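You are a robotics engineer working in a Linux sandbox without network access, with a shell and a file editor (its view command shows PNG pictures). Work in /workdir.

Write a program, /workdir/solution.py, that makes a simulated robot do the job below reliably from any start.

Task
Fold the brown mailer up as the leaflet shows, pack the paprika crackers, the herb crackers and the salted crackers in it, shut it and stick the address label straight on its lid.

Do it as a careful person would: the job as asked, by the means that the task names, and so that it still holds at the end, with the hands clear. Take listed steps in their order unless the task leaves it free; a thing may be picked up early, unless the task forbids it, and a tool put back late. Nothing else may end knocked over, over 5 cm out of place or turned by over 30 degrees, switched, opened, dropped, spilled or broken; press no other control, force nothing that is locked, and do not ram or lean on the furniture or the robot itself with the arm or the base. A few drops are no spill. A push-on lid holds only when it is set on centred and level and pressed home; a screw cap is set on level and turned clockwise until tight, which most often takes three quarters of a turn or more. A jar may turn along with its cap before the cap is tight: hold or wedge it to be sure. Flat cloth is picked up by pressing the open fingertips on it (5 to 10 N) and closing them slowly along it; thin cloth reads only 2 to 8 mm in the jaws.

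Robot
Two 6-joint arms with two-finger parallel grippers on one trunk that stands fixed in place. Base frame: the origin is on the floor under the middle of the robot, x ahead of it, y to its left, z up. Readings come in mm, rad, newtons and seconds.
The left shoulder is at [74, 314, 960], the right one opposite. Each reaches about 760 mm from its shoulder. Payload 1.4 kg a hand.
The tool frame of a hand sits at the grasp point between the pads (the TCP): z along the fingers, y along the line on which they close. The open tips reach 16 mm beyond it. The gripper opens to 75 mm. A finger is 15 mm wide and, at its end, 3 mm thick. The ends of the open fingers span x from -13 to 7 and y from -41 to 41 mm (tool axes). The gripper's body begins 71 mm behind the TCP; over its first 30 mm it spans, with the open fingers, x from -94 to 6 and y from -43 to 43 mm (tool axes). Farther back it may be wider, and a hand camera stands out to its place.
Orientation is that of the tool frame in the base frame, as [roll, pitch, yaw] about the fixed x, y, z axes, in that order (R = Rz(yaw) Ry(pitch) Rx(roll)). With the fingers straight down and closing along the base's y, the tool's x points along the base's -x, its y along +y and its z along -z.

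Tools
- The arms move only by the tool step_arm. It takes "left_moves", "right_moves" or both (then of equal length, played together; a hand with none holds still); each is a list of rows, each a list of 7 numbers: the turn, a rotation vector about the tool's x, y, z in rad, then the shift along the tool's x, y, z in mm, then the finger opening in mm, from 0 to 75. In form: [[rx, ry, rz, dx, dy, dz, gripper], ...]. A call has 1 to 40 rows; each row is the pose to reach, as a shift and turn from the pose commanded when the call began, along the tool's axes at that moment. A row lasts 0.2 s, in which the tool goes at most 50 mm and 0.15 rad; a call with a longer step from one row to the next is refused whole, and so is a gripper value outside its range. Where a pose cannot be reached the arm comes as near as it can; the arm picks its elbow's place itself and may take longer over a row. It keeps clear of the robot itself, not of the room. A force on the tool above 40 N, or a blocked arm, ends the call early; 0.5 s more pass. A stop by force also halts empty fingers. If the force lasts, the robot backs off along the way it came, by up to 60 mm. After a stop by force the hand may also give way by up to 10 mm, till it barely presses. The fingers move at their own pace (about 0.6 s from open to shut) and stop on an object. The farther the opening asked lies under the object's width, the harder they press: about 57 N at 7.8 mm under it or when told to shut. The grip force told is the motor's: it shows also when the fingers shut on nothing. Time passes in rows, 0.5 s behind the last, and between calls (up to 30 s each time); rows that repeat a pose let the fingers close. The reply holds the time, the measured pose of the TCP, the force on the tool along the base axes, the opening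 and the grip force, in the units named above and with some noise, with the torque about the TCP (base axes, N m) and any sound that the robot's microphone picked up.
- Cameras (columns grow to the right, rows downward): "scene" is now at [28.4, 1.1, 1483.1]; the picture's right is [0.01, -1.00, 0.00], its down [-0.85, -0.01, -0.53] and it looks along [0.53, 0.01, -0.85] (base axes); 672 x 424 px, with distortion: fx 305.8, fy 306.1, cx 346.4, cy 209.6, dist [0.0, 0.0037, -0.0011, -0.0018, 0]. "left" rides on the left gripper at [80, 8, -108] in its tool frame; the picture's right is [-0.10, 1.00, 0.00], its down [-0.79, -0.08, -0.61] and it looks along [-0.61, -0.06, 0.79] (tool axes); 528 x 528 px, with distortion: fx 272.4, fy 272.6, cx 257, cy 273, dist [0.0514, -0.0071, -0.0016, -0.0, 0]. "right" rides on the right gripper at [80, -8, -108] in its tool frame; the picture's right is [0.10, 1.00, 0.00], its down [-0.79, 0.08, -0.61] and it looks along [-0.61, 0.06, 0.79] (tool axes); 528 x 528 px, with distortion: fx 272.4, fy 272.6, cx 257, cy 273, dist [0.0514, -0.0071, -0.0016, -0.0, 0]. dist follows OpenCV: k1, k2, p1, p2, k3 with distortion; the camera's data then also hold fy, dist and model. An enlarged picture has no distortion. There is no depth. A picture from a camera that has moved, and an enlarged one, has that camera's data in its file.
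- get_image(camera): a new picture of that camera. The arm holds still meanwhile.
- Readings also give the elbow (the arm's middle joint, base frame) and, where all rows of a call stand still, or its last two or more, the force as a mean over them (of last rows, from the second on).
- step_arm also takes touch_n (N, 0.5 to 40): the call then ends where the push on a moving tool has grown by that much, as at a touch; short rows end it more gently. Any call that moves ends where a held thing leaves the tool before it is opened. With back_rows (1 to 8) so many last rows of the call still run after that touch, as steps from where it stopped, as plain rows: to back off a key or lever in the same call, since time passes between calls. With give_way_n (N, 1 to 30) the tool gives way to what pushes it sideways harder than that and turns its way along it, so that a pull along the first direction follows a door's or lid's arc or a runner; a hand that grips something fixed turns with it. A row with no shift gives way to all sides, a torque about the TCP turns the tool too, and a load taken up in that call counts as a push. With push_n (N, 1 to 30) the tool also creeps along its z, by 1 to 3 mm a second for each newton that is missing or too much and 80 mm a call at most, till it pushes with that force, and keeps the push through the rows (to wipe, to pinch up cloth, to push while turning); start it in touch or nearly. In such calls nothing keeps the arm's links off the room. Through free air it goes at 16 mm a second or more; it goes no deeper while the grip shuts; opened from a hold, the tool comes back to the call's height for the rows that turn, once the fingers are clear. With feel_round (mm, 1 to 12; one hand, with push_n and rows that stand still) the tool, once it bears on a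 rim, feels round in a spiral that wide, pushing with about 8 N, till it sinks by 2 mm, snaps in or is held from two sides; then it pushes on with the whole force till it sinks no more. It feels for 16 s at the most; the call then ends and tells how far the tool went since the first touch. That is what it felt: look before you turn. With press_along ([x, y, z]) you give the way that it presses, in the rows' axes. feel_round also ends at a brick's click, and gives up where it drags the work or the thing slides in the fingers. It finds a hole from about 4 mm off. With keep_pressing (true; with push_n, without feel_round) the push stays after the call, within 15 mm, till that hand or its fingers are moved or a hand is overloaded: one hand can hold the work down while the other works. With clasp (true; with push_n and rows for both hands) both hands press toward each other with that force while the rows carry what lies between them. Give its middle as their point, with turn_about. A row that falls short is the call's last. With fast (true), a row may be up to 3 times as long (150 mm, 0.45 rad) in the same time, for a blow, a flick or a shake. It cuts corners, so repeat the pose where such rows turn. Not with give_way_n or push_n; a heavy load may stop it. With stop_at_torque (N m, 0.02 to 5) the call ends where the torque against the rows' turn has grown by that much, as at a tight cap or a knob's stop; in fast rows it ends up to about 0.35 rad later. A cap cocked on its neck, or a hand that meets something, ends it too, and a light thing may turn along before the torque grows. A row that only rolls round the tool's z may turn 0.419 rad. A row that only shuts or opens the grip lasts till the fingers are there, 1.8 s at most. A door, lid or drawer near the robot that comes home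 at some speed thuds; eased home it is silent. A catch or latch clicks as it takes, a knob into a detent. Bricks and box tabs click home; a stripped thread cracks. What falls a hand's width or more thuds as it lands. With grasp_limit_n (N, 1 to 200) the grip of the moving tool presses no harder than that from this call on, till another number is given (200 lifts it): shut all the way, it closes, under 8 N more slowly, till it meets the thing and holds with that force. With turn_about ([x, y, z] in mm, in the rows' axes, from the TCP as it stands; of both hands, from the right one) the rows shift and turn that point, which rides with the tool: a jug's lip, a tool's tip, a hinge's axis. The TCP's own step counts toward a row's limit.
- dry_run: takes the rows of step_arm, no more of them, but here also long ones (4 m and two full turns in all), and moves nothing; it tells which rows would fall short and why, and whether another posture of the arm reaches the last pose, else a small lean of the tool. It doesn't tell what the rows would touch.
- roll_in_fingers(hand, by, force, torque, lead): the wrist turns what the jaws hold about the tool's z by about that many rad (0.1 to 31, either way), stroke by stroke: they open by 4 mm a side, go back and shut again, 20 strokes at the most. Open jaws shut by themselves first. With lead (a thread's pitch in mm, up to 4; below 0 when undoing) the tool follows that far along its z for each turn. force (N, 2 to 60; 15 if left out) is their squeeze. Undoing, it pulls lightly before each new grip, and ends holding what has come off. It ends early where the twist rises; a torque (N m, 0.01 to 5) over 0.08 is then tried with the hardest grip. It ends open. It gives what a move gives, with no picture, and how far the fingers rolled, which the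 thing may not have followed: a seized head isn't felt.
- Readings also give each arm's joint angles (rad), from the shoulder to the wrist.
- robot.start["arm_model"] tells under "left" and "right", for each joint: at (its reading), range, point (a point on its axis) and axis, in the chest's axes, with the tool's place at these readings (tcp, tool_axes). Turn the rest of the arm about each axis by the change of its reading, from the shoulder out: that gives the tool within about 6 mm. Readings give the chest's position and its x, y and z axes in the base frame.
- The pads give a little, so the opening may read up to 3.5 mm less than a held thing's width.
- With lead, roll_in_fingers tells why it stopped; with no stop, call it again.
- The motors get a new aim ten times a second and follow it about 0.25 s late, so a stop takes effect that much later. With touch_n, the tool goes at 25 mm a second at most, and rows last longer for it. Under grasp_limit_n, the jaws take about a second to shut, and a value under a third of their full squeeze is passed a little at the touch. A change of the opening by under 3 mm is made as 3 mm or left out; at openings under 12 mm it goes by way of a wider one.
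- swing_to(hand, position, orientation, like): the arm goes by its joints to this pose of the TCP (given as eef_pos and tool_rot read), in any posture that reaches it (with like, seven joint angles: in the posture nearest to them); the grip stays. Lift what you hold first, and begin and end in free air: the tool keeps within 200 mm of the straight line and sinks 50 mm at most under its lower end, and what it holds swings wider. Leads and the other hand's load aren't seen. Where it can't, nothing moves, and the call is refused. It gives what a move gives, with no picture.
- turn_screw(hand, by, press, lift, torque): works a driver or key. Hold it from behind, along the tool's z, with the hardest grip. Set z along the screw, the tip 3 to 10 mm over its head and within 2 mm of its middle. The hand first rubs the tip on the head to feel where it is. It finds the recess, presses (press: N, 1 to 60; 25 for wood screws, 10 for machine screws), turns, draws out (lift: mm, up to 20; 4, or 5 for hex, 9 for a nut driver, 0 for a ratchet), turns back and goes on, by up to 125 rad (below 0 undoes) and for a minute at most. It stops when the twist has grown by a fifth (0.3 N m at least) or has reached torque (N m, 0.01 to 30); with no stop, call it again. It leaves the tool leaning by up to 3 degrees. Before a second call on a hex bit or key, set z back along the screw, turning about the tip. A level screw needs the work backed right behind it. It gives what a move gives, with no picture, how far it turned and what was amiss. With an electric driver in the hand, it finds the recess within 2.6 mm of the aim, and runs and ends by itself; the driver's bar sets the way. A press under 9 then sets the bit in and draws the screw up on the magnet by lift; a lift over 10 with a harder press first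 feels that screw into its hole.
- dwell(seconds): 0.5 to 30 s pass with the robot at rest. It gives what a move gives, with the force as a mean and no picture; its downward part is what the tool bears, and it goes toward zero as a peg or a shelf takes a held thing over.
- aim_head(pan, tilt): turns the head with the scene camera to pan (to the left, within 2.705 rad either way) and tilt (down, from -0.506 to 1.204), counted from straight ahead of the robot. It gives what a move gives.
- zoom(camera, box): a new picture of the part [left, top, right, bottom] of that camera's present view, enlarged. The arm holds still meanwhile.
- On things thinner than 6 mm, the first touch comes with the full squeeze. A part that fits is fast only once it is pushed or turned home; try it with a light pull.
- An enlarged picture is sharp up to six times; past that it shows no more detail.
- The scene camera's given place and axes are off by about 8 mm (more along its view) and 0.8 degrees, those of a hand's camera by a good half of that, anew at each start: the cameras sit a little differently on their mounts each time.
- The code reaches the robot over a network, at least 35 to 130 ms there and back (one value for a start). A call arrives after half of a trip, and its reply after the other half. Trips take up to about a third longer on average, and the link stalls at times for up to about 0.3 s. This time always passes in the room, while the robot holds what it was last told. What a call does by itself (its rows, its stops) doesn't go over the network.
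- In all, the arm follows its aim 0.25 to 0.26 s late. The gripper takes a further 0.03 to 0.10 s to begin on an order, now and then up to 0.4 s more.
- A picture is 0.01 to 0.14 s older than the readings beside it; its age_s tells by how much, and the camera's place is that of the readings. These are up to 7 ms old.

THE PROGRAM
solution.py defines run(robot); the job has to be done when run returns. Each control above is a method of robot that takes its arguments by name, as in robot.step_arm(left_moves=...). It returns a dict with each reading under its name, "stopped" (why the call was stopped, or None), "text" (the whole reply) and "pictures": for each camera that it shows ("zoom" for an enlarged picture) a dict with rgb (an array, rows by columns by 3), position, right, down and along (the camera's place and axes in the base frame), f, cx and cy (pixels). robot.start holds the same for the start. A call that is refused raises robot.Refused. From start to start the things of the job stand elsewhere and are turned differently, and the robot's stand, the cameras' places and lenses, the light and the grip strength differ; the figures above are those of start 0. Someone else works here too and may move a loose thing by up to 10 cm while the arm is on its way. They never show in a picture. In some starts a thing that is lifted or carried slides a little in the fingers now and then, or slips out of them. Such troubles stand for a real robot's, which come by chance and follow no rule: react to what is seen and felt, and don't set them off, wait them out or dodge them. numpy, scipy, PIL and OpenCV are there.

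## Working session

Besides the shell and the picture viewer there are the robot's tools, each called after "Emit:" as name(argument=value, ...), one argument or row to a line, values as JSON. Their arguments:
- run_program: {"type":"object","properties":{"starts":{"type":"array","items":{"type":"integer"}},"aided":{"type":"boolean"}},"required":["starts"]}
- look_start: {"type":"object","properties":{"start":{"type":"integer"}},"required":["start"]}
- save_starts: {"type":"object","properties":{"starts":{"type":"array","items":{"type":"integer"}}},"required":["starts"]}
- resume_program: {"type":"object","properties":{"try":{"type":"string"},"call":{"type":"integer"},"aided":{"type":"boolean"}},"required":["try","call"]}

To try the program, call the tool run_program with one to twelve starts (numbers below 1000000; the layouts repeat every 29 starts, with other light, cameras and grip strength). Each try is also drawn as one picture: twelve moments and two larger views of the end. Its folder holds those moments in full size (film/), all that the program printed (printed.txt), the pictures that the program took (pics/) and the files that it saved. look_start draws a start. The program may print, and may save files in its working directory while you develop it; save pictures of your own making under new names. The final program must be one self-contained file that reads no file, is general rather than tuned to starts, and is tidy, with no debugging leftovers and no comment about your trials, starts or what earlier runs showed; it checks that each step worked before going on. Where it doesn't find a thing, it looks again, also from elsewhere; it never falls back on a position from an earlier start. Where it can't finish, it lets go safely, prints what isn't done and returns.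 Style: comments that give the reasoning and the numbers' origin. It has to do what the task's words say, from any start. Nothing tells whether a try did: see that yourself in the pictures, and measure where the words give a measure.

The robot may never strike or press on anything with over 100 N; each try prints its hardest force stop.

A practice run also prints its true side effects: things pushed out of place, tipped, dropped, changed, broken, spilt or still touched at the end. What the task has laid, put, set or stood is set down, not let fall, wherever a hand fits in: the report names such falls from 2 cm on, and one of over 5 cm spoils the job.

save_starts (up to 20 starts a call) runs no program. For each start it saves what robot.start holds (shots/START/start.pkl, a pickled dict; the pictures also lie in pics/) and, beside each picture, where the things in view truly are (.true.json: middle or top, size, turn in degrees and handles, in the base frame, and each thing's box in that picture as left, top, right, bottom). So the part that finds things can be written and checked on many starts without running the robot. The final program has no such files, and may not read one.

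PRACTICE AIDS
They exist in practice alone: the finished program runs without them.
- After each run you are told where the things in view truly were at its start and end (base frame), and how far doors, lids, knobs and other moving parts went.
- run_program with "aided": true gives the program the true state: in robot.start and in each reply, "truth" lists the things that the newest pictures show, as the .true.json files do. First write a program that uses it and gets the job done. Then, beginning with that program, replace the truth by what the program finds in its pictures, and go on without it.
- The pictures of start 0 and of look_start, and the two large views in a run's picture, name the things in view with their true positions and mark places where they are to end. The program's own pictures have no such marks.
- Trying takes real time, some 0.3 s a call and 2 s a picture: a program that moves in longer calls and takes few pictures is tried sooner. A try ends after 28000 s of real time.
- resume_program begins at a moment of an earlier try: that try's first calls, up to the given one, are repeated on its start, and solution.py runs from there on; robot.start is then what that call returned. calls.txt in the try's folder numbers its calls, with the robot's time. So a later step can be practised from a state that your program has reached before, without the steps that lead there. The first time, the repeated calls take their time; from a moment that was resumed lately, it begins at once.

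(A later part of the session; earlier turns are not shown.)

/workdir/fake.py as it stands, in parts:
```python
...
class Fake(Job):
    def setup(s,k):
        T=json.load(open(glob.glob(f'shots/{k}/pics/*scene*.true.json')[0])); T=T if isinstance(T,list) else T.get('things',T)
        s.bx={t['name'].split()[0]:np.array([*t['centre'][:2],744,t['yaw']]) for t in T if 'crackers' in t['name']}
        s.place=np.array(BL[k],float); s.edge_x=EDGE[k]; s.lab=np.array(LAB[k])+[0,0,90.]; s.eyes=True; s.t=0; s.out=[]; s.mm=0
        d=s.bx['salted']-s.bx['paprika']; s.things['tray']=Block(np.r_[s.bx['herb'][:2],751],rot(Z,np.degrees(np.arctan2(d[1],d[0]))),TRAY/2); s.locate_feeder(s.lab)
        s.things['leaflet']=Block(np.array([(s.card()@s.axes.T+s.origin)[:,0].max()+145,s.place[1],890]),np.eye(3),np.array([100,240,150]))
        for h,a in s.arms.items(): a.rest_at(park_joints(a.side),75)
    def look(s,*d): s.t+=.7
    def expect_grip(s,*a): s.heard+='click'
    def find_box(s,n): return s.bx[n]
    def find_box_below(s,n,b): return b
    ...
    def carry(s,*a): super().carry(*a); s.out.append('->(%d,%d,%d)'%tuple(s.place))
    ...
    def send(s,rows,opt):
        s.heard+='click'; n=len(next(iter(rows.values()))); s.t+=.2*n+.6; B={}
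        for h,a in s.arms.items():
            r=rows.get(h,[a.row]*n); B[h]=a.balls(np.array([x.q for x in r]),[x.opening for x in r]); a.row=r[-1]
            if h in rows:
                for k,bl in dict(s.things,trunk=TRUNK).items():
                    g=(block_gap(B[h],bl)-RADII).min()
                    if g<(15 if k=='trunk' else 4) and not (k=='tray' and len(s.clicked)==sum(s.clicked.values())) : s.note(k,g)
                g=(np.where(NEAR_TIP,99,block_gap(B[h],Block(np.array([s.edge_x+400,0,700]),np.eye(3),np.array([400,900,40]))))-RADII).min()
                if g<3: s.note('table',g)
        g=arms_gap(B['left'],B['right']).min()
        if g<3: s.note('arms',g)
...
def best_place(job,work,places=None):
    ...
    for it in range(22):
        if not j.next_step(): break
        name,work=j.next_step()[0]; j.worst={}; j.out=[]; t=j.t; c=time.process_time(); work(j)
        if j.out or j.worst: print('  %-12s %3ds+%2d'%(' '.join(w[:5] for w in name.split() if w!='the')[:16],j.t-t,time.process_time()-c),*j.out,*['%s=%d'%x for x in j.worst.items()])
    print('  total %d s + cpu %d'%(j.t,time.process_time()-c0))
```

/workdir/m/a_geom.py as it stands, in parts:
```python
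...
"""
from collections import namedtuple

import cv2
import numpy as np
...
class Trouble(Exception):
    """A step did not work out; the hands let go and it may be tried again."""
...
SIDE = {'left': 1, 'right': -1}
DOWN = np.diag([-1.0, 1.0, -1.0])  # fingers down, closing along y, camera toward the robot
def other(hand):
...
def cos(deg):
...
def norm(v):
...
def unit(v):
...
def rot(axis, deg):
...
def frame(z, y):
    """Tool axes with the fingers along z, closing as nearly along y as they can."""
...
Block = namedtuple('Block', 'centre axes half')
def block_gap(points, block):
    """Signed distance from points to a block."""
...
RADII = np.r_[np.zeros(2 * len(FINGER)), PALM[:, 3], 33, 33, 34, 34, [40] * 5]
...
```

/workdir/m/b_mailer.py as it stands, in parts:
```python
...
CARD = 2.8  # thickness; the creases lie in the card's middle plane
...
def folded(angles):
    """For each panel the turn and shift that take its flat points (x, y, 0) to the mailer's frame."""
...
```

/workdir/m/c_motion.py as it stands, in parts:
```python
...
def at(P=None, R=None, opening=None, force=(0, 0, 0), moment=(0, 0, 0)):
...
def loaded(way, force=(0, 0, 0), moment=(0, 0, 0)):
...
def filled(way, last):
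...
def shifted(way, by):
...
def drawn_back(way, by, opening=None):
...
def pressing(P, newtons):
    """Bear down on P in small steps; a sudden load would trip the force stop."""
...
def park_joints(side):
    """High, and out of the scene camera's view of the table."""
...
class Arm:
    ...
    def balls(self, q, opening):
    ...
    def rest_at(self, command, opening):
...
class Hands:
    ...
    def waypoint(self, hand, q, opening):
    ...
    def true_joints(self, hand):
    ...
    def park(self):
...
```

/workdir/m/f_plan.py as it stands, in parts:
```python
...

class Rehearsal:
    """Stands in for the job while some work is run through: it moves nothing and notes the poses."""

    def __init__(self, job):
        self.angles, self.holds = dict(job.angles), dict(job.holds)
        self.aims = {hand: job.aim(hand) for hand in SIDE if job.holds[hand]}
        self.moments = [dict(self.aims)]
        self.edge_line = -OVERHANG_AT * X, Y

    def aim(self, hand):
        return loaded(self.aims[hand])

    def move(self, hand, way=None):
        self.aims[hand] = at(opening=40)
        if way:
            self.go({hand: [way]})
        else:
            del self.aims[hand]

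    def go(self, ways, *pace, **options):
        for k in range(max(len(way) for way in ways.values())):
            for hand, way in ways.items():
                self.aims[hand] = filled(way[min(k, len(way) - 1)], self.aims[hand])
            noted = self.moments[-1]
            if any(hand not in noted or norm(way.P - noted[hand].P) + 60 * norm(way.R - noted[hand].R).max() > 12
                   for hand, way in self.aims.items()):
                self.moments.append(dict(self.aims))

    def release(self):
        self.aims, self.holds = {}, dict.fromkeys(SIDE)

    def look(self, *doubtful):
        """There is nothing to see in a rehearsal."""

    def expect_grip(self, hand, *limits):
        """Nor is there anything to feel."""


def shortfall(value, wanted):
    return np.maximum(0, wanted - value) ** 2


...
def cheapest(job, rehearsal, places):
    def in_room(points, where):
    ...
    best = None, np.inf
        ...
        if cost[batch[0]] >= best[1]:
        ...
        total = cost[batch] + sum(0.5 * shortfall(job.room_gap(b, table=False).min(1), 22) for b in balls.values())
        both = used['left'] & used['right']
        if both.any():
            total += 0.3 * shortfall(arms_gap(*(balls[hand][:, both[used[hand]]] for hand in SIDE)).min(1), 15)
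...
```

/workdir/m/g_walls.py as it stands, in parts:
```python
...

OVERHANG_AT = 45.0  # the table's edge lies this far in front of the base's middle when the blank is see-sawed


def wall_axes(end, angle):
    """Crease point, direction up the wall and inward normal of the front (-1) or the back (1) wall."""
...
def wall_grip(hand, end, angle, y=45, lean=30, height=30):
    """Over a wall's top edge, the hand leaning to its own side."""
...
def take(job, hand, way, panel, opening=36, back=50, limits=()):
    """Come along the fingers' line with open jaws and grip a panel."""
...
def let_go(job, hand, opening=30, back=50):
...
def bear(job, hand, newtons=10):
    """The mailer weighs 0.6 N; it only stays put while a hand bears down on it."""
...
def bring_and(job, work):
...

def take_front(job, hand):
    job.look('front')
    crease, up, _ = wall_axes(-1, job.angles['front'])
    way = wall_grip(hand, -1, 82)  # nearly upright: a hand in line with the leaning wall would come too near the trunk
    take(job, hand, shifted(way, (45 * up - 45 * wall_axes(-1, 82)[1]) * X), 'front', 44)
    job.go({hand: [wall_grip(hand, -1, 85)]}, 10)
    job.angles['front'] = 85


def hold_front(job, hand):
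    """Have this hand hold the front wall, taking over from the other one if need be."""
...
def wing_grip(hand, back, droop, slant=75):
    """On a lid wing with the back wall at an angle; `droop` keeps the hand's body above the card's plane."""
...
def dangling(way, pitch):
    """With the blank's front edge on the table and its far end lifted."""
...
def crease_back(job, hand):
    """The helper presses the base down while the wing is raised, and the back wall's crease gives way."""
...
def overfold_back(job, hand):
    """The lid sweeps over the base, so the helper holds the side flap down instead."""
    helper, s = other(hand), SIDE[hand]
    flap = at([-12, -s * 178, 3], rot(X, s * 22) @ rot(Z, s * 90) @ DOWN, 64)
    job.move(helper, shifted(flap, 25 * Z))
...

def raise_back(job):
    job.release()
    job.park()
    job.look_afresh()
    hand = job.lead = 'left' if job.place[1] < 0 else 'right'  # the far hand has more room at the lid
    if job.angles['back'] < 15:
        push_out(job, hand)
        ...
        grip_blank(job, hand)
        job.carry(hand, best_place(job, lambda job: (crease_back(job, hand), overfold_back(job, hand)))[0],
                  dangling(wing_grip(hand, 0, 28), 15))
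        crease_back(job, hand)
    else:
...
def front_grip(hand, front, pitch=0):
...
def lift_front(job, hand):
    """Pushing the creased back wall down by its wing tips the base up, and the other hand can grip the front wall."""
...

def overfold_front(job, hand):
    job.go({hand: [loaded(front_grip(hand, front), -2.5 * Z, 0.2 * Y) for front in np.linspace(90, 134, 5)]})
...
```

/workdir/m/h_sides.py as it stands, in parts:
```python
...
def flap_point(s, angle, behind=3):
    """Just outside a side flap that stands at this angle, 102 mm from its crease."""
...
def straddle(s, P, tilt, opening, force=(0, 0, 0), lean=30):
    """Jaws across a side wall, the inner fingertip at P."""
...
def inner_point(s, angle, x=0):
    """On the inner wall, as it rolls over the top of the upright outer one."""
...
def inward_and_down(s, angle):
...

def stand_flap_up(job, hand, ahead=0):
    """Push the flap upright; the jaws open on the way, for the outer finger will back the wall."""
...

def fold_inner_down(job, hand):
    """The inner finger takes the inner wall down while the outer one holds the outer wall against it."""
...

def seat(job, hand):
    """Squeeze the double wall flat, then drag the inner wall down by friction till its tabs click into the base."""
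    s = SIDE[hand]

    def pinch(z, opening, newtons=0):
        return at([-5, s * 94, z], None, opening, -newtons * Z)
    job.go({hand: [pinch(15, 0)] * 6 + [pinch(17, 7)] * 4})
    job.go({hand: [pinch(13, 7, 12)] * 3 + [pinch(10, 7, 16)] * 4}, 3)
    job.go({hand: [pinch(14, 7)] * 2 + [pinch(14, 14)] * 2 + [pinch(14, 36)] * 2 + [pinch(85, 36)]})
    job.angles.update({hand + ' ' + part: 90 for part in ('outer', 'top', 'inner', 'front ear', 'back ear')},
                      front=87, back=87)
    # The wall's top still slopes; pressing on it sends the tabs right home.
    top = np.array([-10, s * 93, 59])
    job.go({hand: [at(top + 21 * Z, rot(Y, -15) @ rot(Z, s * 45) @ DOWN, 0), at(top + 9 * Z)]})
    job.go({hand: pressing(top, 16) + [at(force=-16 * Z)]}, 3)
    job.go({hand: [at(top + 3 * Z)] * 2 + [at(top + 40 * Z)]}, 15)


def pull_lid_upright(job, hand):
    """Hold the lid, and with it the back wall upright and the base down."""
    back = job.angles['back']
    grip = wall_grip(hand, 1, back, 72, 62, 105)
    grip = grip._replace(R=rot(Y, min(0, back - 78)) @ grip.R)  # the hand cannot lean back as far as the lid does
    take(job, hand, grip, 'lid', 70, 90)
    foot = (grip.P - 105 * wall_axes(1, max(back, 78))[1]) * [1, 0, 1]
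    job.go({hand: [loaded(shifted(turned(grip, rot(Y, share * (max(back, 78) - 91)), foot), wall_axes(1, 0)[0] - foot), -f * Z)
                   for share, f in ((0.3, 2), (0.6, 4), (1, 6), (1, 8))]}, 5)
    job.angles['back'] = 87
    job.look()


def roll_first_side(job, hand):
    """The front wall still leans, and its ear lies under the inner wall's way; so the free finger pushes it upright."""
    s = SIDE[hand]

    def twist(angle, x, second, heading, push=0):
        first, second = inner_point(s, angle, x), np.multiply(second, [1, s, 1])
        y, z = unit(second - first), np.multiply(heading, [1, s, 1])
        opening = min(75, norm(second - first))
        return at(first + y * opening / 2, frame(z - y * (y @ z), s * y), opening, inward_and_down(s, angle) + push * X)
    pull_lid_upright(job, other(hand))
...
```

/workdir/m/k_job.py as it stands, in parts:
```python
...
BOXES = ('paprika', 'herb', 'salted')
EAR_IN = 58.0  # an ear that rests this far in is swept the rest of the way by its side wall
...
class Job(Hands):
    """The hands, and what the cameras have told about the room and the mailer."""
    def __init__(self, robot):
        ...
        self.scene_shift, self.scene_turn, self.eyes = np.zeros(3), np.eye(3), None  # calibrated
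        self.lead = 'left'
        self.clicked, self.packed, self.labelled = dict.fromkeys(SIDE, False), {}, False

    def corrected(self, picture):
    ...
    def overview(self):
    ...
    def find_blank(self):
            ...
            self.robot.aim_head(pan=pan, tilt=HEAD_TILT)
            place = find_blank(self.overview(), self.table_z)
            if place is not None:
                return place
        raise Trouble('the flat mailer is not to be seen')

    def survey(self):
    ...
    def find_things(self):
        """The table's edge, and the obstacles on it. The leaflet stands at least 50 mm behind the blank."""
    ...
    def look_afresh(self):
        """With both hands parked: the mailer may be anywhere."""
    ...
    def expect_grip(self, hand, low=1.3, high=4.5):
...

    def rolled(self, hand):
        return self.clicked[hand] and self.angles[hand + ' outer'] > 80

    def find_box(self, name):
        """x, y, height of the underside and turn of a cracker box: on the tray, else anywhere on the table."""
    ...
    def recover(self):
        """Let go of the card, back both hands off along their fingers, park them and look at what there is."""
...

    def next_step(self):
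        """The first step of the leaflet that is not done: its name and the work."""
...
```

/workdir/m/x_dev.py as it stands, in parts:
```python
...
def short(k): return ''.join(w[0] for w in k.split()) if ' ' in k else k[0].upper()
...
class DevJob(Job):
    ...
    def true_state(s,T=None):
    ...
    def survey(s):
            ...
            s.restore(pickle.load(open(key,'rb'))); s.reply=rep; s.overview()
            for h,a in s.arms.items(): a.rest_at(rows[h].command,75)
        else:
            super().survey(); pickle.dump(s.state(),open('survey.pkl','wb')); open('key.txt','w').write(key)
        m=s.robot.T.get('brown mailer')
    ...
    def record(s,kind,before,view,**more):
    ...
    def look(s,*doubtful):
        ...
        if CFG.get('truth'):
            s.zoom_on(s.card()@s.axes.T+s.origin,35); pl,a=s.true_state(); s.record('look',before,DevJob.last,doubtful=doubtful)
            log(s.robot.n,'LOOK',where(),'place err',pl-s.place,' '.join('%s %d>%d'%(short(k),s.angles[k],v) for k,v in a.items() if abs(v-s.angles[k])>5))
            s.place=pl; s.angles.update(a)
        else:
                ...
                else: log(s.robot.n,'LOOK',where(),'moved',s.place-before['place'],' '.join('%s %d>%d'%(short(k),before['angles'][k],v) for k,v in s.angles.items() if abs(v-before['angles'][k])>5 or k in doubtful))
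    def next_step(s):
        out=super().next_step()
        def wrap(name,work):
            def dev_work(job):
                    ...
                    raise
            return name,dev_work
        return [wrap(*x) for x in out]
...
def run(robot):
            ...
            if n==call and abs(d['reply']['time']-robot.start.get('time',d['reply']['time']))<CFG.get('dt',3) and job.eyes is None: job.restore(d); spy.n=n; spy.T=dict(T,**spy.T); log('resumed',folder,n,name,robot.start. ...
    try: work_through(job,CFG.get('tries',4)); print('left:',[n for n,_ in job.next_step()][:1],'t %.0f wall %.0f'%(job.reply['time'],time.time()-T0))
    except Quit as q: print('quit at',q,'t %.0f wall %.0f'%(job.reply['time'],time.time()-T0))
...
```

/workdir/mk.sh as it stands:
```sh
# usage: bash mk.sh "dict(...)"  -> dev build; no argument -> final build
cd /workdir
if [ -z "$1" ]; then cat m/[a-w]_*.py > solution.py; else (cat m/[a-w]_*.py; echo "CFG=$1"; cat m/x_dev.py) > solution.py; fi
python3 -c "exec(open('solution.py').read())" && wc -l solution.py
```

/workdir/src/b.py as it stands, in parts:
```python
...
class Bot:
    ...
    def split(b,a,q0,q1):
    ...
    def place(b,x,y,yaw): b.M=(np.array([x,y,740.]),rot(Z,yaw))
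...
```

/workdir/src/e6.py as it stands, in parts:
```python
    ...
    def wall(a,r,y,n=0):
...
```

View /workdir/runs/081_start5/film.png

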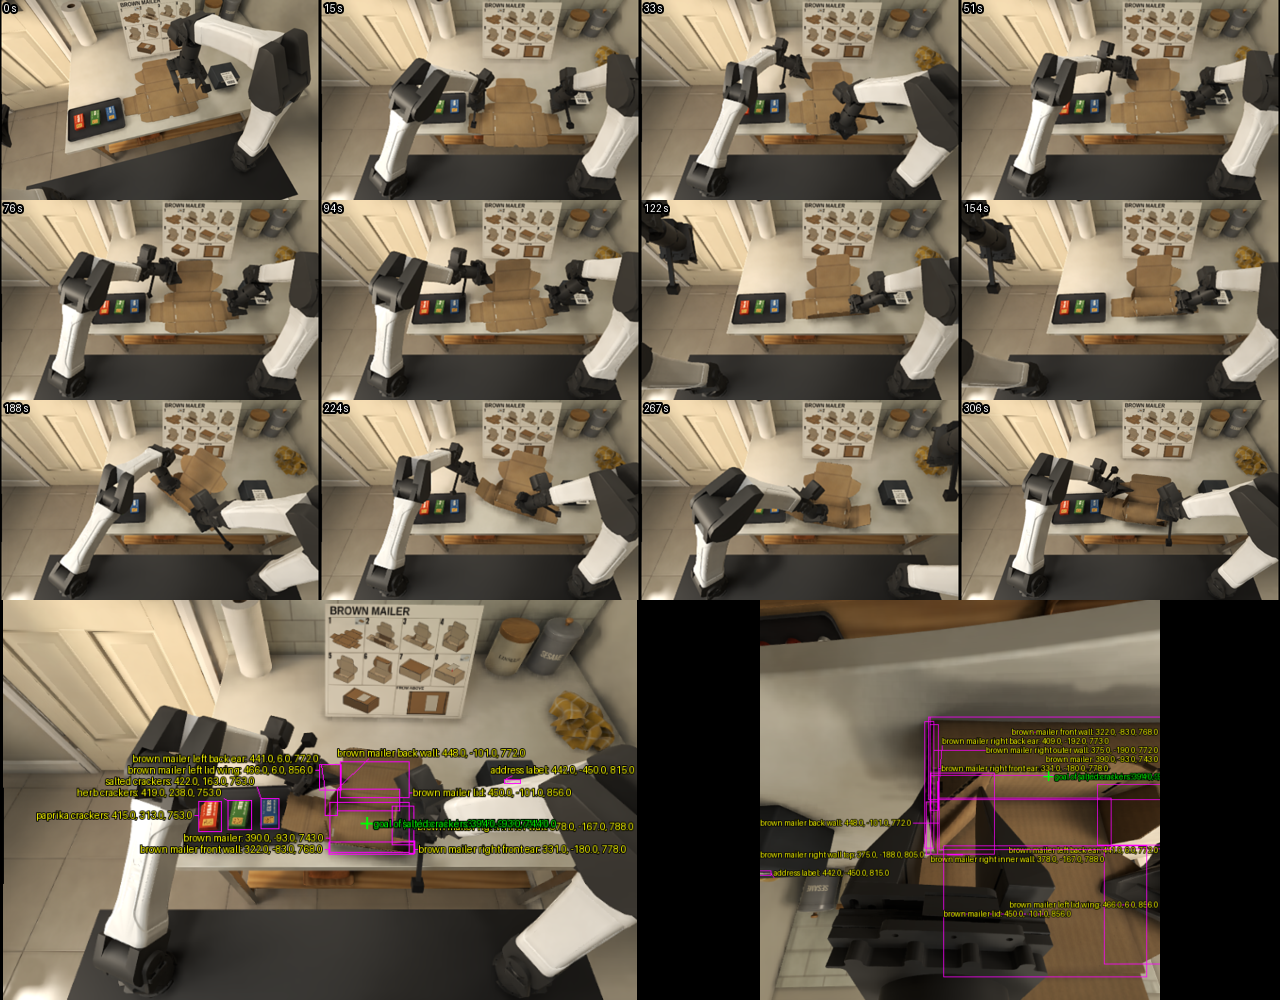

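```bash
cd /workdir; cp -r m m_081; python3 - <<'E'
import re
def sub(f,a,b):
    s=open(f).read(); assert s.count(a)==1,(f,a,s.count(a)); open(f,'w').write(s.replace(a,b))
def between(f,a,b,new):
    s=open(f).read(); i=s.index(a); j=s.index(b,i) if b else len(s); open(f,'w').write(s[:i]+new+s[j:])
G='m/g_walls.py'
between(G,'def take_front','def hold_front','''def take_front(job, hand):
    job.look('front')
    front = job.angles['front']
    tilt = np.clip(front, 82, 95)  # a hand in line with a wall that leans out would come too near the trunk
    take(job, hand, shifted(wall_grip(hand, -1, tilt), 45 * (cos(tilt) - cos(front)) * X), 'front', 44)
    job.go({hand: [wall_grip(hand, -1, FRONT_HELD)]}, 10)
    job.angles['front'] = FRONT_HELD


''')
sub(G,"see-sawed\n","see-sawed\nFRONT_HELD = 85.0  # short of upright, so that the front ears swing clear of the base\n")
sub(G,"flap = at([-12, -s * 178, 3], rot(X, s * 22)","flap = at([-12, -s * 194, 3], rot(X, s * 31)")
sub(G,"""    job.look_afresh()
    hand = job.lead = 'left' if job.place[1] < 0 else 'right'  # the far hand has more room at the lid
""","""    job.look_afresh()
""")
sub(G,"def raise_back(job):","def raise_back(job, hand):")
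between(G,'def overfold_front',None,'''def flatten_front(job, hand):
    """The front wall has to stand by itself later, so it is folded right down on the base. The wrist takes it
    to 130 degrees; from there on a push does not slide the mailer, and the outer fingertip does the rest."""
    def press(front, tilt, opening, newtons):
        crease, up, inward = wall_axes(-1, front)
        tip = crease + (30 + (front - 130) / 8) * up + SIDE[hand] * 60 * Y - CARD / 2 * inward * (opening > 0)
        return at(tip + opening / 2 * wall_axes(-1, tilt)[2], front_grip(hand, tilt).R, opening,
                  newtons * unit(inward - 1.3 * Z))
    job.go({hand: [loaded(front_grip(hand, front), -2.5 * Z, 0.2 * Y) for front in (90, 101, 112, 123)]
            + [press(130, 130, 0, 4), press(130, 130, 0, 7)]})
    job.go({hand: [press(134, 129, 12, 7)] * 2 + [press(*stage) for stage in (
        (142, 124, 16, 7), (150, 118, 21, 7), (156, 109, 26, 7), (162, 100, 31, 7.5), (172, 90, 34, 8), (178, 86, 34, 11),
        (178, 86, 34, 13))]}, 6)
    job.expect_at(hand, 12)
    job.go({hand: [press(*stage) for stage in ((172, 90, 34, 7), (162, 100, 31, 5), (150, 112, 24, 4), (135, 122, 16, 3))]
            + [press(126, 122, 0, 2)] * 3})
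    job.expect_grip(hand)
    job.go({hand: [front_grip(hand, front) for front in (110, 97, FRONT_HELD)]})
    job.angles['front'] = FRONT_HELD


def raise_front(job, hand):
    if job.angles['front'] < 25:
        job.release()
        job.look('back', hand + ' wing')
        take(job, hand, wing_grip(hand, job.angles['back'], 20), hand + ' wing', back=60)
        bring_and(job, lambda job: lift_front(job, hand))
    else:
        hold_front(job, other(hand))
    bring_and(job, lambda job: flatten_front(job, other(hand)))


''')
sub(G,"        job.look('back', hand + ' wing')\n","")
H='m/h_sides.py'
between(H,'def stand_flap_up','def fold_inner_down','''def stand_flap_up(job, hand):
    """Push the flap upright; the jaws open on the way, for the outer finger will back the wall."""
    s = SIDE[hand]

    def push(angle, tilt, opening):
        return straddle(s, flap_point(s, angle), tilt, opening, lean=15 + min(angle, 90) / 6)
    job.move(hand, drawn_back(push(15, 48, 0), 50))
    job.go({hand: [push(15, 48, 0)]}, 20)
    job.go({hand: [push(*stage) for stage in ((32, 44, 0), (50, 40, 0), (62, 35, 14), (70, 35, 28), (78, 35, 42),
                                              (86, 35, 56), (92, 35, 56))]}, 15)
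    job.go({hand: [straddle(s, inner_point(s, angle), 35 - angle / 4, 56, inward_and_down(s, angle))
                   for angle in (15, 30, 45, 60, 75, 90, 100)]}, 10)


def curl_flap_up(job, hand):
    """A side that has sprung open again stays curled: the outer finger pushes it up, the inner one rides on top."""
    s = SIDE[hand]
    ways = [straddle(s, np.array([0, s * y, z]), tilt, 62, -newtons * Z) for y, z, tilt, newtons in (
        (122, 88, 46, 0), (100, 82, 44, 0), (80, 78, 36, 1), (62, 72, 26, 2), (51, 60, 13, 2.5))]
    job.move(hand, drawn_back(ways[0], 45))
    job.go({hand: ways}, 10)


''')
between(H,'def seat',None,'''def seat(job, hand):
    """Squeeze the double wall flat, then drag the inner wall down by friction till its tabs click into the base."""
    s = SIDE[hand]

    def pinch(z, opening, newtons=0):
        return at([-5, s * 94, z], None, opening, -newtons * Z)
    for newtons in (16, 19, 19):  # from 20 N on the arm counts as blocked
        job.go({hand: [pinch(15, 0)] * 5 + [pinch(17, 7)] * 4})
        job.expect_grip(hand, 5, 14)
        job.go({hand: [pinch(13, 7, 12)] * 3 + [pinch(10, 7, newtons)] * 4}, 3)
        if job.hears_click():
            break
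        job.go({hand: [pinch(14, 7)] * 2 + [pinch(20, 15)] * 2})
    else:
        raise Trouble(f'the tabs of the {hand} side do not click')
    job.go({hand: [pinch(14, 7)] * 2 + [pinch(14, 14)] * 2 + [pinch(14, 36)] * 2 + [pinch(85, 36)]})
    job.angles.update({hand + ' ' + part: 90 for part in ('outer', 'top', 'inner', 'front ear', 'back ear')},
                      front=88, back=88)
    job.rolled.add(hand)
    # The wall's top still slopes; pressing on it sends the tabs right home.
    top = np.array([-10, s * 93, 59])
    job.go({hand: [at(top + 21 * Z, rot(Y, -15) @ rot(Z, s * 45) @ DOWN, 0), at(top + 9 * Z)]})
    job.go({hand: pressing(top, 16) + [at(force=-16 * Z)]}, 3)
    job.go({hand: [at(top + 3 * Z)] * 2 + [at(top + 40 * Z)]}, 15)


def roll_over(job, hand):
    curled = job.angles[hand + ' top'] + job.angles[hand + ' inner'] > 50
    (curl_flap_up if curled else stand_flap_up)(job, hand)
    job.hears_click()
    job.angles.update({hand + ' outer': 50, hand + ' top': 38, hand + ' inner': 63})  # as it springs open if let go
    fold_inner_down(job, hand)
    seat(job, hand)


def pull_lid_upright(job, hand):
    """Take the lid, high enough for the palm to clear the side flap; it holds the back wall up and the base down."""
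    def grip(back, opening=0, force=(0, 0, 0)):
        way = wall_grip(hand, 1, back, 72, 50, 135)
        return at(way.P, wall_grip(hand, 1, max(back, 78), 72, 50).R, opening, force)  # the hand cannot lean back further
    job.move(hand, drawn_back(grip(job.angles['back'], 70), 90))
    job.go({hand: [grip(job.angles['back'], 70), grip(72, 36)] + [grip(78)] * 3}, 15)
    job.expect_grip(hand)
    job.holds[hand] = 'lid'
    job.go({hand: [grip(back, 0, (-0.6, 0, -newtons)) for back, newtons in ((83, 2), (88, 4), (92, 6), (92, 8))]}, 8)
    job.angles['back'] = 89


def take_side(job, hand):
    take(job, hand, at([-8, SIDE[hand] * 95, 28], rot(Y, -25) @ DOWN, 0), 'side', 40, 60, (6.5, 13))


def roll_side(job, hand):
    """The ears only stay in the fold while both walls stand upright. Once one side is rolled, it keeps them so;
    before that the front wall stands by itself and the other hand holds the back wall."""
    helper = other(hand)

    def first(job):
        bear(job, hand)
        job.look('back')
        pull_lid_upright(job, helper)
        let_go(job, hand)
        job.angles['front'] = 90
        roll_over(job, hand)

    def second(job):
        bear(job, helper)
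        job.look()
        roll_over(job, hand)
    if helper not in job.rolled:
        hold_front(job, hand)
        return bring_and(job, first)
    if job.holds[helper] != 'side':
        job.look()
        take_side(job, helper)
    if job.holds[hand]:
        let_go(job, hand, 40, 80)
        job.move(hand)
    bring_and(job, second)


''')
F='m/f_plan.py'
between(F,'class Rehearsal','def shortfall','''class Rehearsal:
    """Stands in for the job while some work is run through: it moves nothing and notes the poses."""

    def __init__(self, job):
        self.angles, self.holds, self.rolled = dict(job.angles), dict(job.holds), set(job.rolled)
        self.aims = {hand: job.aim(hand) for hand in SIDE if job.holds[hand]}
        self.moments, self.lids = [dict(self.aims)], [lid_block(self.angles)]
        self.edge_line = -OVERHANG_AT * X, Y

    def aim(self, hand):
        return loaded(self.aims[hand])

    def move(self, hand, way=None):
        self.aims[hand] = at(opening=40)
        if way:
            self.go({hand: [way]})
        else:
            del self.aims[hand]

    def go(self, ways, *pace, **options):
        for k in range(max(len(way) for way in ways.values())):
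            for hand, way in ways.items():
                self.aims[hand] = filled(way[min(k, len(way) - 1)], self.aims[hand])
            noted = self.moments[-1]
            if any(hand not in noted or norm(way.P - noted[hand].P) + 60 * norm(way.R - noted[hand].R).max() > 12
                   for hand, way in self.aims.items()):
                self.moments.append(dict(self.aims))
                self.lids.append(lid_block(self.angles))

    def release(self):
        self.aims, self.holds = {}, dict.fromkeys(SIDE)

    def sense(self, *anything):
        """There is nothing to see, feel or hear in a rehearsal, and all goes well."""
        return True

    look = expect_grip = expect_at = hears_click = sense


def lid_block(angles):
    """The lid with its flaps as an obstacle, in the mailer's frame."""
    R, t = folded(angles)['lid']
    return Block(R @ [195, 0, 0] + t, R, np.array([80, 130, 2]))


''')
sub(F,"""        both = used['left'] & used['right']
""","""        for hand in ways:  # the wrist may brush the standing lid, but not push it over
            lids = [lid for lid, moment in zip(rehearsal.lids, moments) if hand in moment]
            wrist = (balls[hand][..., -9:, :] - in_room(np.zeros((1, 3)), places[batch])[:, None]) \\
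                @ rot(Z, places[batch, 2])[:, None]
            gaps = block_gap(wrist, Block(np.array([lid.centre for lid in lids])[:, None],
                                          np.array([lid.axes for lid in lids]), lids[0].half)) - RADII[-9:]
            total += 0.04 * shortfall(gaps.min((1, 2)), 10)
        both = used['left'] & used['right']
""")
K='m/k_job.py'
sub(K,"""        self.lead = 'left'
        self.clicked, self.packed, self.labelled = dict.fromkeys(SIDE, False), {}, False
""","""        self.lead = 'left'  # the hand that begins
        self.rolled, self.packed, self.labelled = set(), {}, False
        self.progress = 0  # how many steps are done
""")
sub(K,"""        self.overview()
        self.find_things()

""","""        self.overview()
        self.find_things()
        self.lead = 'left' if self.place[1] < 0 else 'right'  # the far hand has more room at the lid

""")
between(K,"    def rolled(","    def find_box(",'''    def expect_at(self, hand, within):
        if norm(self.waypoint(hand, self.true_joints(hand), 0).P - self.aim(hand).P) > within:
            raise Trouble(f'the {hand} hand has not got where it should be')

    def hears_click(self):
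        """Whether something has clicked since this was last asked."""
        heard, self.heard = self.heard, ''
        return 'click' in heard

''')
between(K,"    def next_step(self)",None,'''    def steps(self):
        """The leaflet's steps: name, work, and how to tell that it is done. Within a step, the sides
        are taken in the order that needs the fewest handovers."""
        a, one, two = self.angles, self.lead, other(self.lead)
        steps = [('survey the table', Job.survey, self.eyes is not None),
                 ('raise the back wall', partial(raise_back, hand=one), a['back'] > 52),
                 ('raise the front wall', partial(raise_front, hand=one), a['front'] > 78)]
        steps += [(f'fold the {hand} ears in', partial(fold_ears, hand=hand),
                   min(a[hand + ' front ear'], a[hand + ' back ear']) > EAR_IN) for hand in (one, two)]
        steps += [(f'raise the {hand} side', partial(raise_flap, hand=hand), a[hand + ' outer'] > 22) for hand in (two, one)]
        steps += [(f'roll the {hand} side over', partial(roll_side, hand=hand), hand in self.rolled) for hand in (two, one)]
        steps += [(f'pack cracker box {k + 1}', pack_one, len(self.packed) > k) for k in range(len(BOXES))]
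        return steps + [("fold the lid's flaps", prepare_lid, min(a['left wing'], a['right wing']) > 82 and a['tuck'] > 42),
                        ('shut the lid', shut, a['lid'] > 80), ('stick the label on', put_label_on, self.labelled)]


def work_through(job, tries=4):
    left = tries
    while left and job.progress < len(job.steps()):
        name, work, _ = job.steps()[job.progress]
        try:
            work(job)
        except Trouble as trouble:
            print(f'{name}: {trouble}')
            try:
                job.recover()
            except Trouble as trouble:
                print(f'backing off: {trouble}')
        if job.steps()[job.progress][2]:
            job.progress, left = job.progress + 1, tries
        else:
            left -= 1
    job.release()
    job.park()


def run(robot):
    job = Job(robot)
    work_through(job)
    undone = [name for name, _, _ in job.steps()[job.progress:]]
    print('Not done: ' + ', '.join(undone) if undone else 'The mailer is packed, shut and labelled.')
''')
sub(K,"('survey the table', Job.survey,","('survey the table', type(self).survey,")
sub('m/a_geom.py',"from collections import namedtuple\n","from collections import namedtuple\nfrom functools import partial\n")
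D='m/x_dev.py'
sub(D,"pl,a=s.true_state(); s.record('look',before,DevJob.last,doubtful=doubtful)\n","pl,a=s.true_state()[0],s.true_state(s.robot.fresh)[1]; s.record('look',before,DevJob.last,doubtful=doubtful)\n")
sub(D,"for k,v in a.items() if abs(v-s.angles[k])>5))\n            s.place=pl","for k,v in a.items() if abs(v-s.angles[k])>5),'unseen',*[short(k) for k in s.angles if k not in a])\n            s.place=pl")
sub(D,"    def next_step(s):\n        out=super().next_step()\n        def wrap(name,work):","    def steps(s):\n        out=super().steps()\n        def wrap(name,work,done):")
sub(D,"return name,dev_work","return name,dev_work,done")
sub(D,"[n for n,_ in job.next_step()][:1]","[x[0] for x in job.steps()[job.progress:]][:1]")
sub(D,"            for h,a in s.arms.items(): a.rest_at(rows[h].command,75)\n","            for h,a in s.arms.items(): a.rest_at(rows[h].command,75)\n            s.lead='left' if s.place[1]<0 else 'right'\n")
sub('fake.py',"""        if not j.next_step(): break
        name,work=j.next_step()[0]; j.worst={}; j.out=[]; t=j.t; c=time.process_time(); work(j)
""","""        if j.progress>=len(j.steps()): break
        name,work,_=j.steps()[j.progress]; j.worst={}; j.out=[]; t=j.t; c=time.process_time(); work(j); j.progress+=bool(j.steps()[j.progress][2])
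""")
sub('fake.py',"s.mm=0\n","s.mm=0; s.progress=1; s.lead='left' if s.place[1]<0 else 'right'\n")
sub('fake.py',"    def find_box(s,n)","    def expect_at(s,*a): pass\n    def find_box(s,n)")
sub('fake.py',"len(s.clicked)==sum(s.clicked.values())","len(s.rolled)==2")
E
(timeout 500 python3 fake.py 0 2 10 13 > f1.txt 2>&1 &  timeout 500 python3 fake.py 1 5 8 14 > f2.txt 2>&1; wait); cat f1.txt f2.txt | cut -c1-190
```

```text
== layout 0 (451, -2, 13) edge 335 label (492, -350, -90)
  raise back wall  57s+ 2 [560 r:j3=0.06@24/25 r:feeder=0@16 card:tray=5 card:tray=7] ->(440,13,30) feeder@overfold_back=0
  raise front wall  33s+ 1 ->(440,-6,20) ->(450,-6,-40)
  fold left ears i  31s+ 4 ->(420,-36,0)
  fold right ears   40s+ 5 ->(420,-6,0)
  raise right side  17s+ 1 ->(430,-6,-15)
  raise left side  30s+ 1 ->(430,-106,-15)
  roll right side   44s+ 2 [242 l:j5=0.11@7/29 r:feeder=6@9] ->(450,23,10) feeder@stand_flap_up=-4
  roll left side o  42s+ 2 ->(450,-6,10)
  pack crack box 1  30s+ 1 ->(450,-6,0)
  pack crack box 3   7s+ 0 PULL
  fold lid's flaps  91s+ 4 [60 r:feeder=13@44] ->(430,-36,0)
  stick label on  48s+ 3 feeder@peel_label=-4 limit@stick_label=-3
  total 547 s + cpu 32
== layout 2 (477, 116, 8) edge 335 label (420, -218, -96)
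  raise back wall  58s+ 2 [84 l:j5=0.18@14/25 r:feeder=13@20] ->(410,86,-10) limit@push_out=-7
  raise front wall  33s+ 1 ->(420,106,-10) ->(450,96,50) feeder@raise_front=0
  fold right ears   33s+ 5 ->(420,96,0)
  fold left ears i  42s+ 5 ->(460,86,10)
  raise left side  17s+ 0 ->(440,86,20)
  raise right side  31s+ 2 ->(440,206,20)
  roll left side o  44s+ 2 [293 r:j5=0.01@7/29] ->(410,76,0)
  roll right side   43s+ 3 ->(410,206,0)
  pack crack box 3   7s+ 0 PULL
  fold lid's flaps  92s+ 4 [337 l:j3=0.08@54/79 r:jE=0.09@65/79 r:feeder=13@49] ->(410,76,10)
  stick label on  46s+ 3 feeder@peel_label=-1
  total 550 s + cpu 35
== layout 10 (350, -6, 4) edge 235 label (378, -371, -82)
  raise back wall  57s+ 2 [197 l:j2=0.18@19/25 r:j5=0.09@14/25] ->(390,4,30)
  raise front wall  32s+ 3 ->(370,-6,25) ->(390,-6,-35)
  fold left ears i  33s+ 5 ->(430,-56,10)
  fold right ears   42s+ 5 ->(470,-26,-10)
  raise right side  18s+ 2 [293 r:j2=0.14@3/19 r:feeder=1@4 r:trunk=9@3] ->(440,4,-30) feeder@lift_flap=-1 trunk@lift_flap=8
  raise left side  31s+ 2 ->(360,-86,-30)
  roll right side   45s+ 2 ->(330,44,5)
  roll left side o  42s+ 2 ->(340,-6,0)
  pack crack box 1  30s+ 3 ->(350,-6,0)
  fold lid's flaps  91s+ 5 ->(440,-6,0)
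  stick label on  47s+ 2 feeder@peel_label=-2 limit@stick_label=-3
  total 544 s + cpu 42
== layout 13 (455, -81, -6) edge 335 label (481, -458, -88)
  raise back wall  58s+ 2 [451 r:j5=-0.02@14/25 r:feeder=7@16] ->(430,-71,25) limit@overfold_back=-3
  raise front wall  33s+ 1 ->(420,-81,10) ->(450,-81,-50)
  fold left ears i  32s+ 3 ->(410,-111,0)
  fold right ears   40s+ 3 ->(400,-81,0)
  raise right side  17s+ 0 ->(430,-81,-20)
  raise left side  31s+ 1 ->(430,-181,-20)
  roll right side   44s+ 2 [150 l:j5=0.08@7/29] ->(410,-51,0)
  roll left side o  41s+ 2 ->(400,-71,0)
  pack crack box 1  30s+ 2 ->(400,-41,0)
  pack crack box 3   8s+ 0 PULL
  fold lid's flaps  90s+ 3 ->(430,-31,0)
  stick label on  48s+ 3 feeder@peel_label=-3 limit@stick_label=-3
  total 552 s + cpu 30
== layout 1 (408, -48, -3) edge 285 label (424, -404, -94)
  raise back wall  57s+ 2 ->(430,2,20)
  raise front wall  31s+ 2 ->(430,2,-40)
  fold left ears i  31s+ 4 ->(420,-28,0)
  fold right ears   43s+ 6 ->(470,-18,-10)
  raise right side  17s+ 1 ->(420,2,-20)
  raise left side  31s+ 2 ->(420,-98,-20)
  roll right side   44s+ 2 ->(350,2,0)
  fold lid's flaps  91s+ 4 ->(420,-18,0)
  stick label on  48s+ 3 feeder@peel_label=-2 limit@stick_label=-4
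  total 539 s + cpu 39
== layout 5 (450, -120, 0) edge 285 label (442, -450, -90)
  raise back wall  59s+ 2 [564 r:j5=-0.05@14/25 card:tray=9 card:leaflet=9] ->(480,-124,20) limit@overfold_back=-5
  raise front wall  33s+ 1 [68 r:j2=0.16@4/9] ->(370,-134,5) ->(400,-104,-50)
  fold left ears i  32s+ 4 ->(410,-144,0)
  fold right ears   46s+ 7 [128 l:j5=0.17@0/6] ->(480,-64,-45) trunk@push_ear=14
  raise right side  17s+ 1 ->(490,-74,-35)
  raise left side  30s+ 1 ->(450,-164,-20)
  roll right side   44s+ 2 [103 l:j5=0.12@7/29] ->(390,-34,0)
  roll left side o  43s+ 2 ->(390,-134,0)
  pack crack box 1  27s+ 2 ->(400,-94,-10)
  fold lid's flaps  91s+ 4 ->(430,-34,0)
  stick label on  48s+ 3 feeder@peel_label=-3 limit@stick_label=-3
  total 540 s + cpu 36
== layout 8 (393, -52, 4) edge 235 label (392, -450, -90)
  raise back wall  57s+ 2 [224 r:j5=0.06@14/25 r:feeder=13@16] ->(420,-72,20)
  raise front wall  33s+ 2 ->(420,-62,15) ->(410,-72,-45)
  fold left ears i  32s+ 4 ->(410,-122,0)
  fold right ears   42s+ 6 ->(460,-92,-10)
  raise right side  20s+ 2 ->(340,-22,25)
  raise left side  31s+ 2 ->(370,-142,10)
  roll right side   45s+ 2 ->(370,-12,0)
  roll left side o  41s+ 1 ->(360,-42,0)
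  pack crack box 1  28s+ 4 ->(360,-32,0)
  fold lid's flaps  91s+ 4 ->(430,-32,0)
  stick label on  48s+ 3 feeder@peel_label=-3 limit@stick_label=-3
  total 542 s + cpu 41
== layout 14 (468, 118, 5) edge 335 label (422, -237, -91)
  raise back wall  58s+ 2 ->(410,78,-10) limit@push_out=-3
  raise front wall  33s+ 1 ->(410,98,-10) ->(450,88,50)
  fold right ears   32s+ 5 ->(420,88,0)
  fold left ears i  44s+ 4 ->(490,38,35)
  raise left side  17s+ 0 ->(490,58,30)
  raise right side  32s+ 1 ->(440,188,20)
  roll left side o  44s+ 1 [184 r:j5=0.06@7/29] ->(410,58,0)
  roll right side   43s+ 2 ->(410,178,0)
  pack crack box 3   8s+ 0 PULL
  fold lid's flaps  92s+ 4 [124 l:j5=0.18@64/79 r:feeder=13@0] ->(420,48,5)
  stick label on  47s+ 3 feeder@peel_label=-1 limit@stick_label=-4
  total 550 s + cpu 35
```

```bash
cd /workdir; cat > ed.py <<'E'
def sub(f,a,b):
    s=open(f).read(); assert s.count(a)==1,(f,a,s.count(a)); open(f,'w').write(s.replace(a,b))
def between(f,a,b,new):
    s=open(f).read(); i=s.index(a); j=s.index(b,i) if b else len(s); open(f,'w').write(s[:i]+new+s[j:])
A,B,C,V,E,F,G,H,I,J,K,D=['m/'+n+'.py' for n in 'a_geom b_mailer c_motion d_vision e_calib f_plan g_walls h_sides i_pack j_track k_job x_dev'.split()]
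E
python3 - <<'E'
from ed import *
sub(G,"flap = at([-12, -s * 194, 3], rot(X, s * 31)","flap = at([-12, -s * 196, 3], rot(X, s * 24)")
sub(H,'''    """Take the lid, high enough for the palm to clear the side flap; it holds the back wall up and the base down."""
    def grip(back, opening=0, force=(0, 0, 0)):
        way = wall_grip(hand, 1, back, 72, 50, 135)
        return at(way.P, wall_grip(hand, 1, max(back, 78), 72, 50).R, opening, force)  # the hand cannot lean back further
''','''    """Take the lid from its side; by it the hand holds the back wall up and the base down."""
    def grip(back, opening=0, force=(0, 0, 0)):
        R = wall_grip(hand, -1, 180 - max(back, 78), lean=50).R  # the hand cannot lean back further
        return at(wall_grip(hand, 1, back, 72, height=120).P, R, opening, force)
''')
sub(F,"shortfall(gaps.min((1, 2)), 10)","shortfall(gaps.min((1, 2)), 0)")
E
(timeout 500 python3 fake.py 0 2 10 13 > f1.txt 2>&1 &  timeout 500 python3 fake.py 1 5 8 14 > f2.txt 2>&1; wait); cat f1.txt f2.txt | grep -E "layout|wall|roll" | cut -c1-190
```

```text
== layout 0 (451, -2, 13) edge 335 label (492, -350, -90)
  raise back wall  56s+ 2 [282 r:feeder=-1@16] ->(430,-26,15) feeder@overfold_back=-1
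  raise front wall  31s+ 2 ->(450,-16,-35)
  roll right side   44s+ 3 [134 r:feeder=6@9] ->(430,13,15) feeder@stand_flap_up=-6
  roll left side o  40s+ 2 ->(430,3,15)
== layout 2 (477, 116, 8) edge 335 label (420, -218, -96)
  raise back wall  58s+ 2 ->(410,106,-10) limit@push_out=-7
  raise front wall  32s+ 1 ->(420,106,-10) ->(450,56,40)
  roll left side o  43s+ 1 ->(430,116,-10)
  roll right side   42s+ 2 ->(410,206,-5)
== layout 10 (350, -6, 4) edge 235 label (378, -371, -82)
  raise back wall  57s+ 2 [127 l:j2=0.18@19/25 r:j5=0.16@14/25] ->(390,4,30)
  raise front wall  32s+ 2 ->(370,-6,25) ->(370,-6,-30)
  roll right side   44s+ 2 ->(430,24,20)
  roll left side o  40s+ 2 ->(430,14,20)
== layout 13 (455, -81, -6) edge 335 label (481, -458, -88)
  raise back wall  58s+ 2 [209 r:j5=0.05@14/25] ->(430,-71,25)
  raise front wall  33s+ 1 ->(420,-81,10) ->(450,-81,-45)
  roll right side   44s+ 2 ->(410,-51,5)
  roll left side o  41s+ 1 ->(410,-71,5)
== layout 1 (408, -48, -3) edge 285 label (424, -404, -94)
  raise back wall  57s+ 2 ->(430,-8,20)
  raise front wall  30s+ 2 ->(420,12,-30)
  roll right side   44s+ 2 ->(410,12,10)
  roll left side o  41s+ 2 ->(410,2,10)
== layout 5 (450, -120, 0) edge 285 label (442, -450, -90)
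  raise back wall  59s+ 2 [371 r:j5=0.01@14/25 card:tray=9 card:leaflet=9] ->(480,-124,20)
  raise front wall  33s+ 1 [68 r:j2=0.16@4/9] ->(370,-134,5) ->(400,-124,-50)
  roll right side   43s+ 2 ->(360,-44,0)
  roll left side o  42s+ 1 ->(360,-134,0)
== layout 8 (393, -52, 4) edge 235 label (392, -450, -90)
  raise back wall  57s+ 2 [114 r:j5=0.13@14/25] ->(420,-72,20)
  raise front wall  32s+ 2 ->(420,-62,15) ->(410,-72,-40)
  roll right side   43s+ 2 ->(370,-32,10)
  roll left side o  41s+ 2 ->(390,-42,10)
== layout 14 (468, 118, 5) edge 335 label (422, -237, -91)
  raise back wall  58s+ 2 [100 l:j5=0.20@14/25 r:jE=0.17@1/25] ->(450,78,-15) limit@push_out=-3
  raise front wall  32s+ 1 ->(420,98,-10) ->(450,58,40)
  roll left side o  44s+ 1 ->(410,148,-10)
  roll right side   41s+ 1 ->(440,178,-10)
```

```bash
cd /workdir; python3 - <<'E'
from ed import *
sub(G,"flap = at([-12, -s * 196, 3], rot(X, s * 24) @ rot(Z, s * 90)","flap = at([-12, -s * 197, 3], rot(X, s * 24) @ rot(Z, s * 78)")
sub(H,'''    job.move(hand, drawn_back(push(15, 48, 0), 50))
    job.go({hand: [push(15, 48, 0)]}, 20)
    job.go({hand: [push(*stage) for stage in ((32, 44, 0), (50, 40, 0),''','''    job.move(hand, shifted(push(18, 42, 0), [0, s * 28, 45]))
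    job.go({hand: [shifted(push(18, 42, 0), [0, s * 24, 14]), push(18, 42, 0)]}, 20)
    job.go({hand: [push(*stage) for stage in ((34, 42, 0), (50, 40, 0),''')
E
(timeout 500 python3 fake.py 0 2 10 13 > f1.txt 2>&1 &  timeout 500 python3 fake.py 1 5 8 6 > f2.txt 2>&1; wait); cat f1.txt f2.txt | grep -E "layout|back|roll.*[@]" | cut -c1-190; bash mk.sh "dict(truth=1,troubles=1,tries=2,wall=4200,cache=1)"
```

```text
== layout 0 (451, -2, 13) edge 335 label (492, -350, -90)
  raise back wall  56s+ 2 [265 r:feeder=0@16] ->(430,-26,15) feeder@overfold_back=0
  roll right side   43s+ 2 [109 r:feeder=8@10] ->(410,23,10)
== layout 2 (477, 116, 8) edge 335 label (420, -218, -96)
  raise back wall  58s+ 2 ->(430,116,-15) limit@push_out=-7
== layout 10 (350, -6, 4) edge 235 label (378, -371, -82)
  raise back wall  57s+ 2 ->(390,-36,30)
== layout 13 (455, -81, -6) edge 335 label (481, -458, -88)
  raise back wall  58s+ 2 [61 r:feeder=11@16] ->(430,-71,25)
== layout 1 (408, -48, -3) edge 285 label (424, -404, -94)
  raise back wall  58s+ 2 ->(410,-18,30)
== layout 5 (450, -120, 0) edge 285 label (442, -450, -90)
  raise back wall  59s+ 2 [210 r:j3=0.05@24/25] ->(440,-124,30)
== layout 8 (393, -52, 4) edge 235 label (392, -450, -90)
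  raise back wall  57s+ 2 ->(410,-82,25)
== layout 6 (477, 101, 15) edge 335 label (455, -264, -96)
  raise back wall  58s+ 2 ->(430,81,-15) limit@push_out=-11
2241 solution.py
```

```bash
cd /workdir; python3 - <<'E'
from ed import *
sub(K,"        self.lead = 'left' if self.place[1] < 0 else 'right'  # the far hand has more room at the lid\n","        self.lead = choose_lead(self)\n")
sub(D,"s.lead='left' if s.place[1]<0 else 'right'","s.lead=choose_lead(s)")
sub('fake.py',"; s.lead='left' if s.place[1]<0 else 'right'","")
sub('fake.py',"a.rest_at(park_joints(a.side),75)\n","a.rest_at(park_joints(a.side),75)\n        s.lead=choose_lead(s)\n")
sub(G,"def raise_back(job, hand):",'''def place_for_back(job, hand):
    return best_place(job, lambda job: (crease_back(job, hand), overfold_back(job, hand)))


def choose_lead(job):
    """The hand that raises the back wall: the far one has more room at the lid, unless something cramps its helper."""
    return min(SIDE, key=lambda hand: place_for_back(job, hand)[1] + 3 * SIDE[hand] * job.place[1])


def raise_back(job, hand):''')
sub(G,"""        job.carry(hand, best_place(job, lambda job: (crease_back(job, hand), overfold_back(job, hand)))[0],
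                  dangling(wing_grip(hand, 0, 28), 15))
""","""        job.carry(hand, place_for_back(job, hand)[0], dangling(wing_grip(hand, 0, 28), 15))
""")
E
(timeout 500 python3 fake.py 0 9 11 3 > f1.txt 2>&1 &  timeout 500 python3 fake.py 4 7 12 > f2.txt 2>&1; wait); cat f1.txt f2.txt | grep -E "layout|back|@|Err" | grep -v peel_label | cut -c1-190; bash mk.sh "dict(truth=1,troubles=1,tries=2,wall=4200,cache=1)"
```

```text
Traceback (most recent call last):
  File "/workdir/m/g_walls.py", line 175, in place_for_back
    return best_place(job, lambda job: (crease_back(job, hand), overfold_back(job, hand)))
  File "/workdir/m/g_walls.py", line 145, in crease_back
KeyError: 'left'
Traceback (most recent call last):
  File "/workdir/m/g_walls.py", line 175, in place_for_back
    return best_place(job, lambda job: (crease_back(job, hand), overfold_back(job, hand)))
  File "/workdir/m/g_walls.py", line 145, in crease_back
KeyError: 'left'
2249 solution.py
```

```bash
cd /workdir; python3 - <<'E'
from ed import *
sub(F,"""        self.aims[hand] = at(opening=40)
        if way:
            self.go({hand: [way]})
        else:
            del self.aims[hand]
""","""        self.aims.pop(hand, None)
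        if way:
            self.go({hand: [way]})
""")
sub(F,"len(way) - 1)], self.aims[hand])","len(way) - 1)], self.aims.get(hand, at(opening=40)))")
E
(timeout 500 python3 fake.py 0 9 11 3 > f1.txt 2>&1 &  timeout 500 python3 fake.py 4 7 12 > f2.txt 2>&1; wait); cat f1.txt f2.txt | grep -E "layout|back|@|Err" | grep -v peel_label | cut -c1-190; bash mk.sh "dict(truth=1,troubles=1,tries=2,wall=4200,cache=1)"
```

```text
== layout 0 (451, -2, 13) edge 335 label (492, -350, -90)
  raise back wall  58s+ 2 ->(460,-6,-20)
  fold lid's flaps  92s+ 3 [65 r:feeder=13@44] ->(430,-36,0)
== layout 9 (451, 20, -8) edge 335 label (443, -384, -73)
  raise back wall  57s+ 2 ->(450,10,-20)
== layout 11 (387, -7, 13) edge 285 label (411, -412, -89)
  raise back wall  57s+ 2 ->(410,-37,30)
== layout 3 (434, -57, 4) edge 285 label (426, -414, -91)
  raise back wall  58s+ 2 ->(420,-47,30)
  fold right ears   39s+ 3 ->(470,-57,-10) feeder@push_ear=-3
== layout 4 (426, 41, -11) edge 285 label (426, -313, -87)
  raise back wall  57s+ 2 ->(380,81,-10)
  fold lid's flaps  91s+ 5 [69 r:feeder=13@45] ->(420,-9,0)
== layout 7 (409, -101, 22) edge 285 label (401, -464, -95)
  raise back wall  57s+ 2 ->(390,-61,20)
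== layout 12 (426, 37, 7) edge 285 label (386, -326, -77)
  raise back wall  58s+ 2 ->(410,46,-15)
  fold right ears   31s+ 4 ->(420,36,0) feeder@push_ear=3
  fold lid's flaps  92s+ 5 [69 r:feeder=13@0] ->(420,-13,0)
2247 solution.py
```

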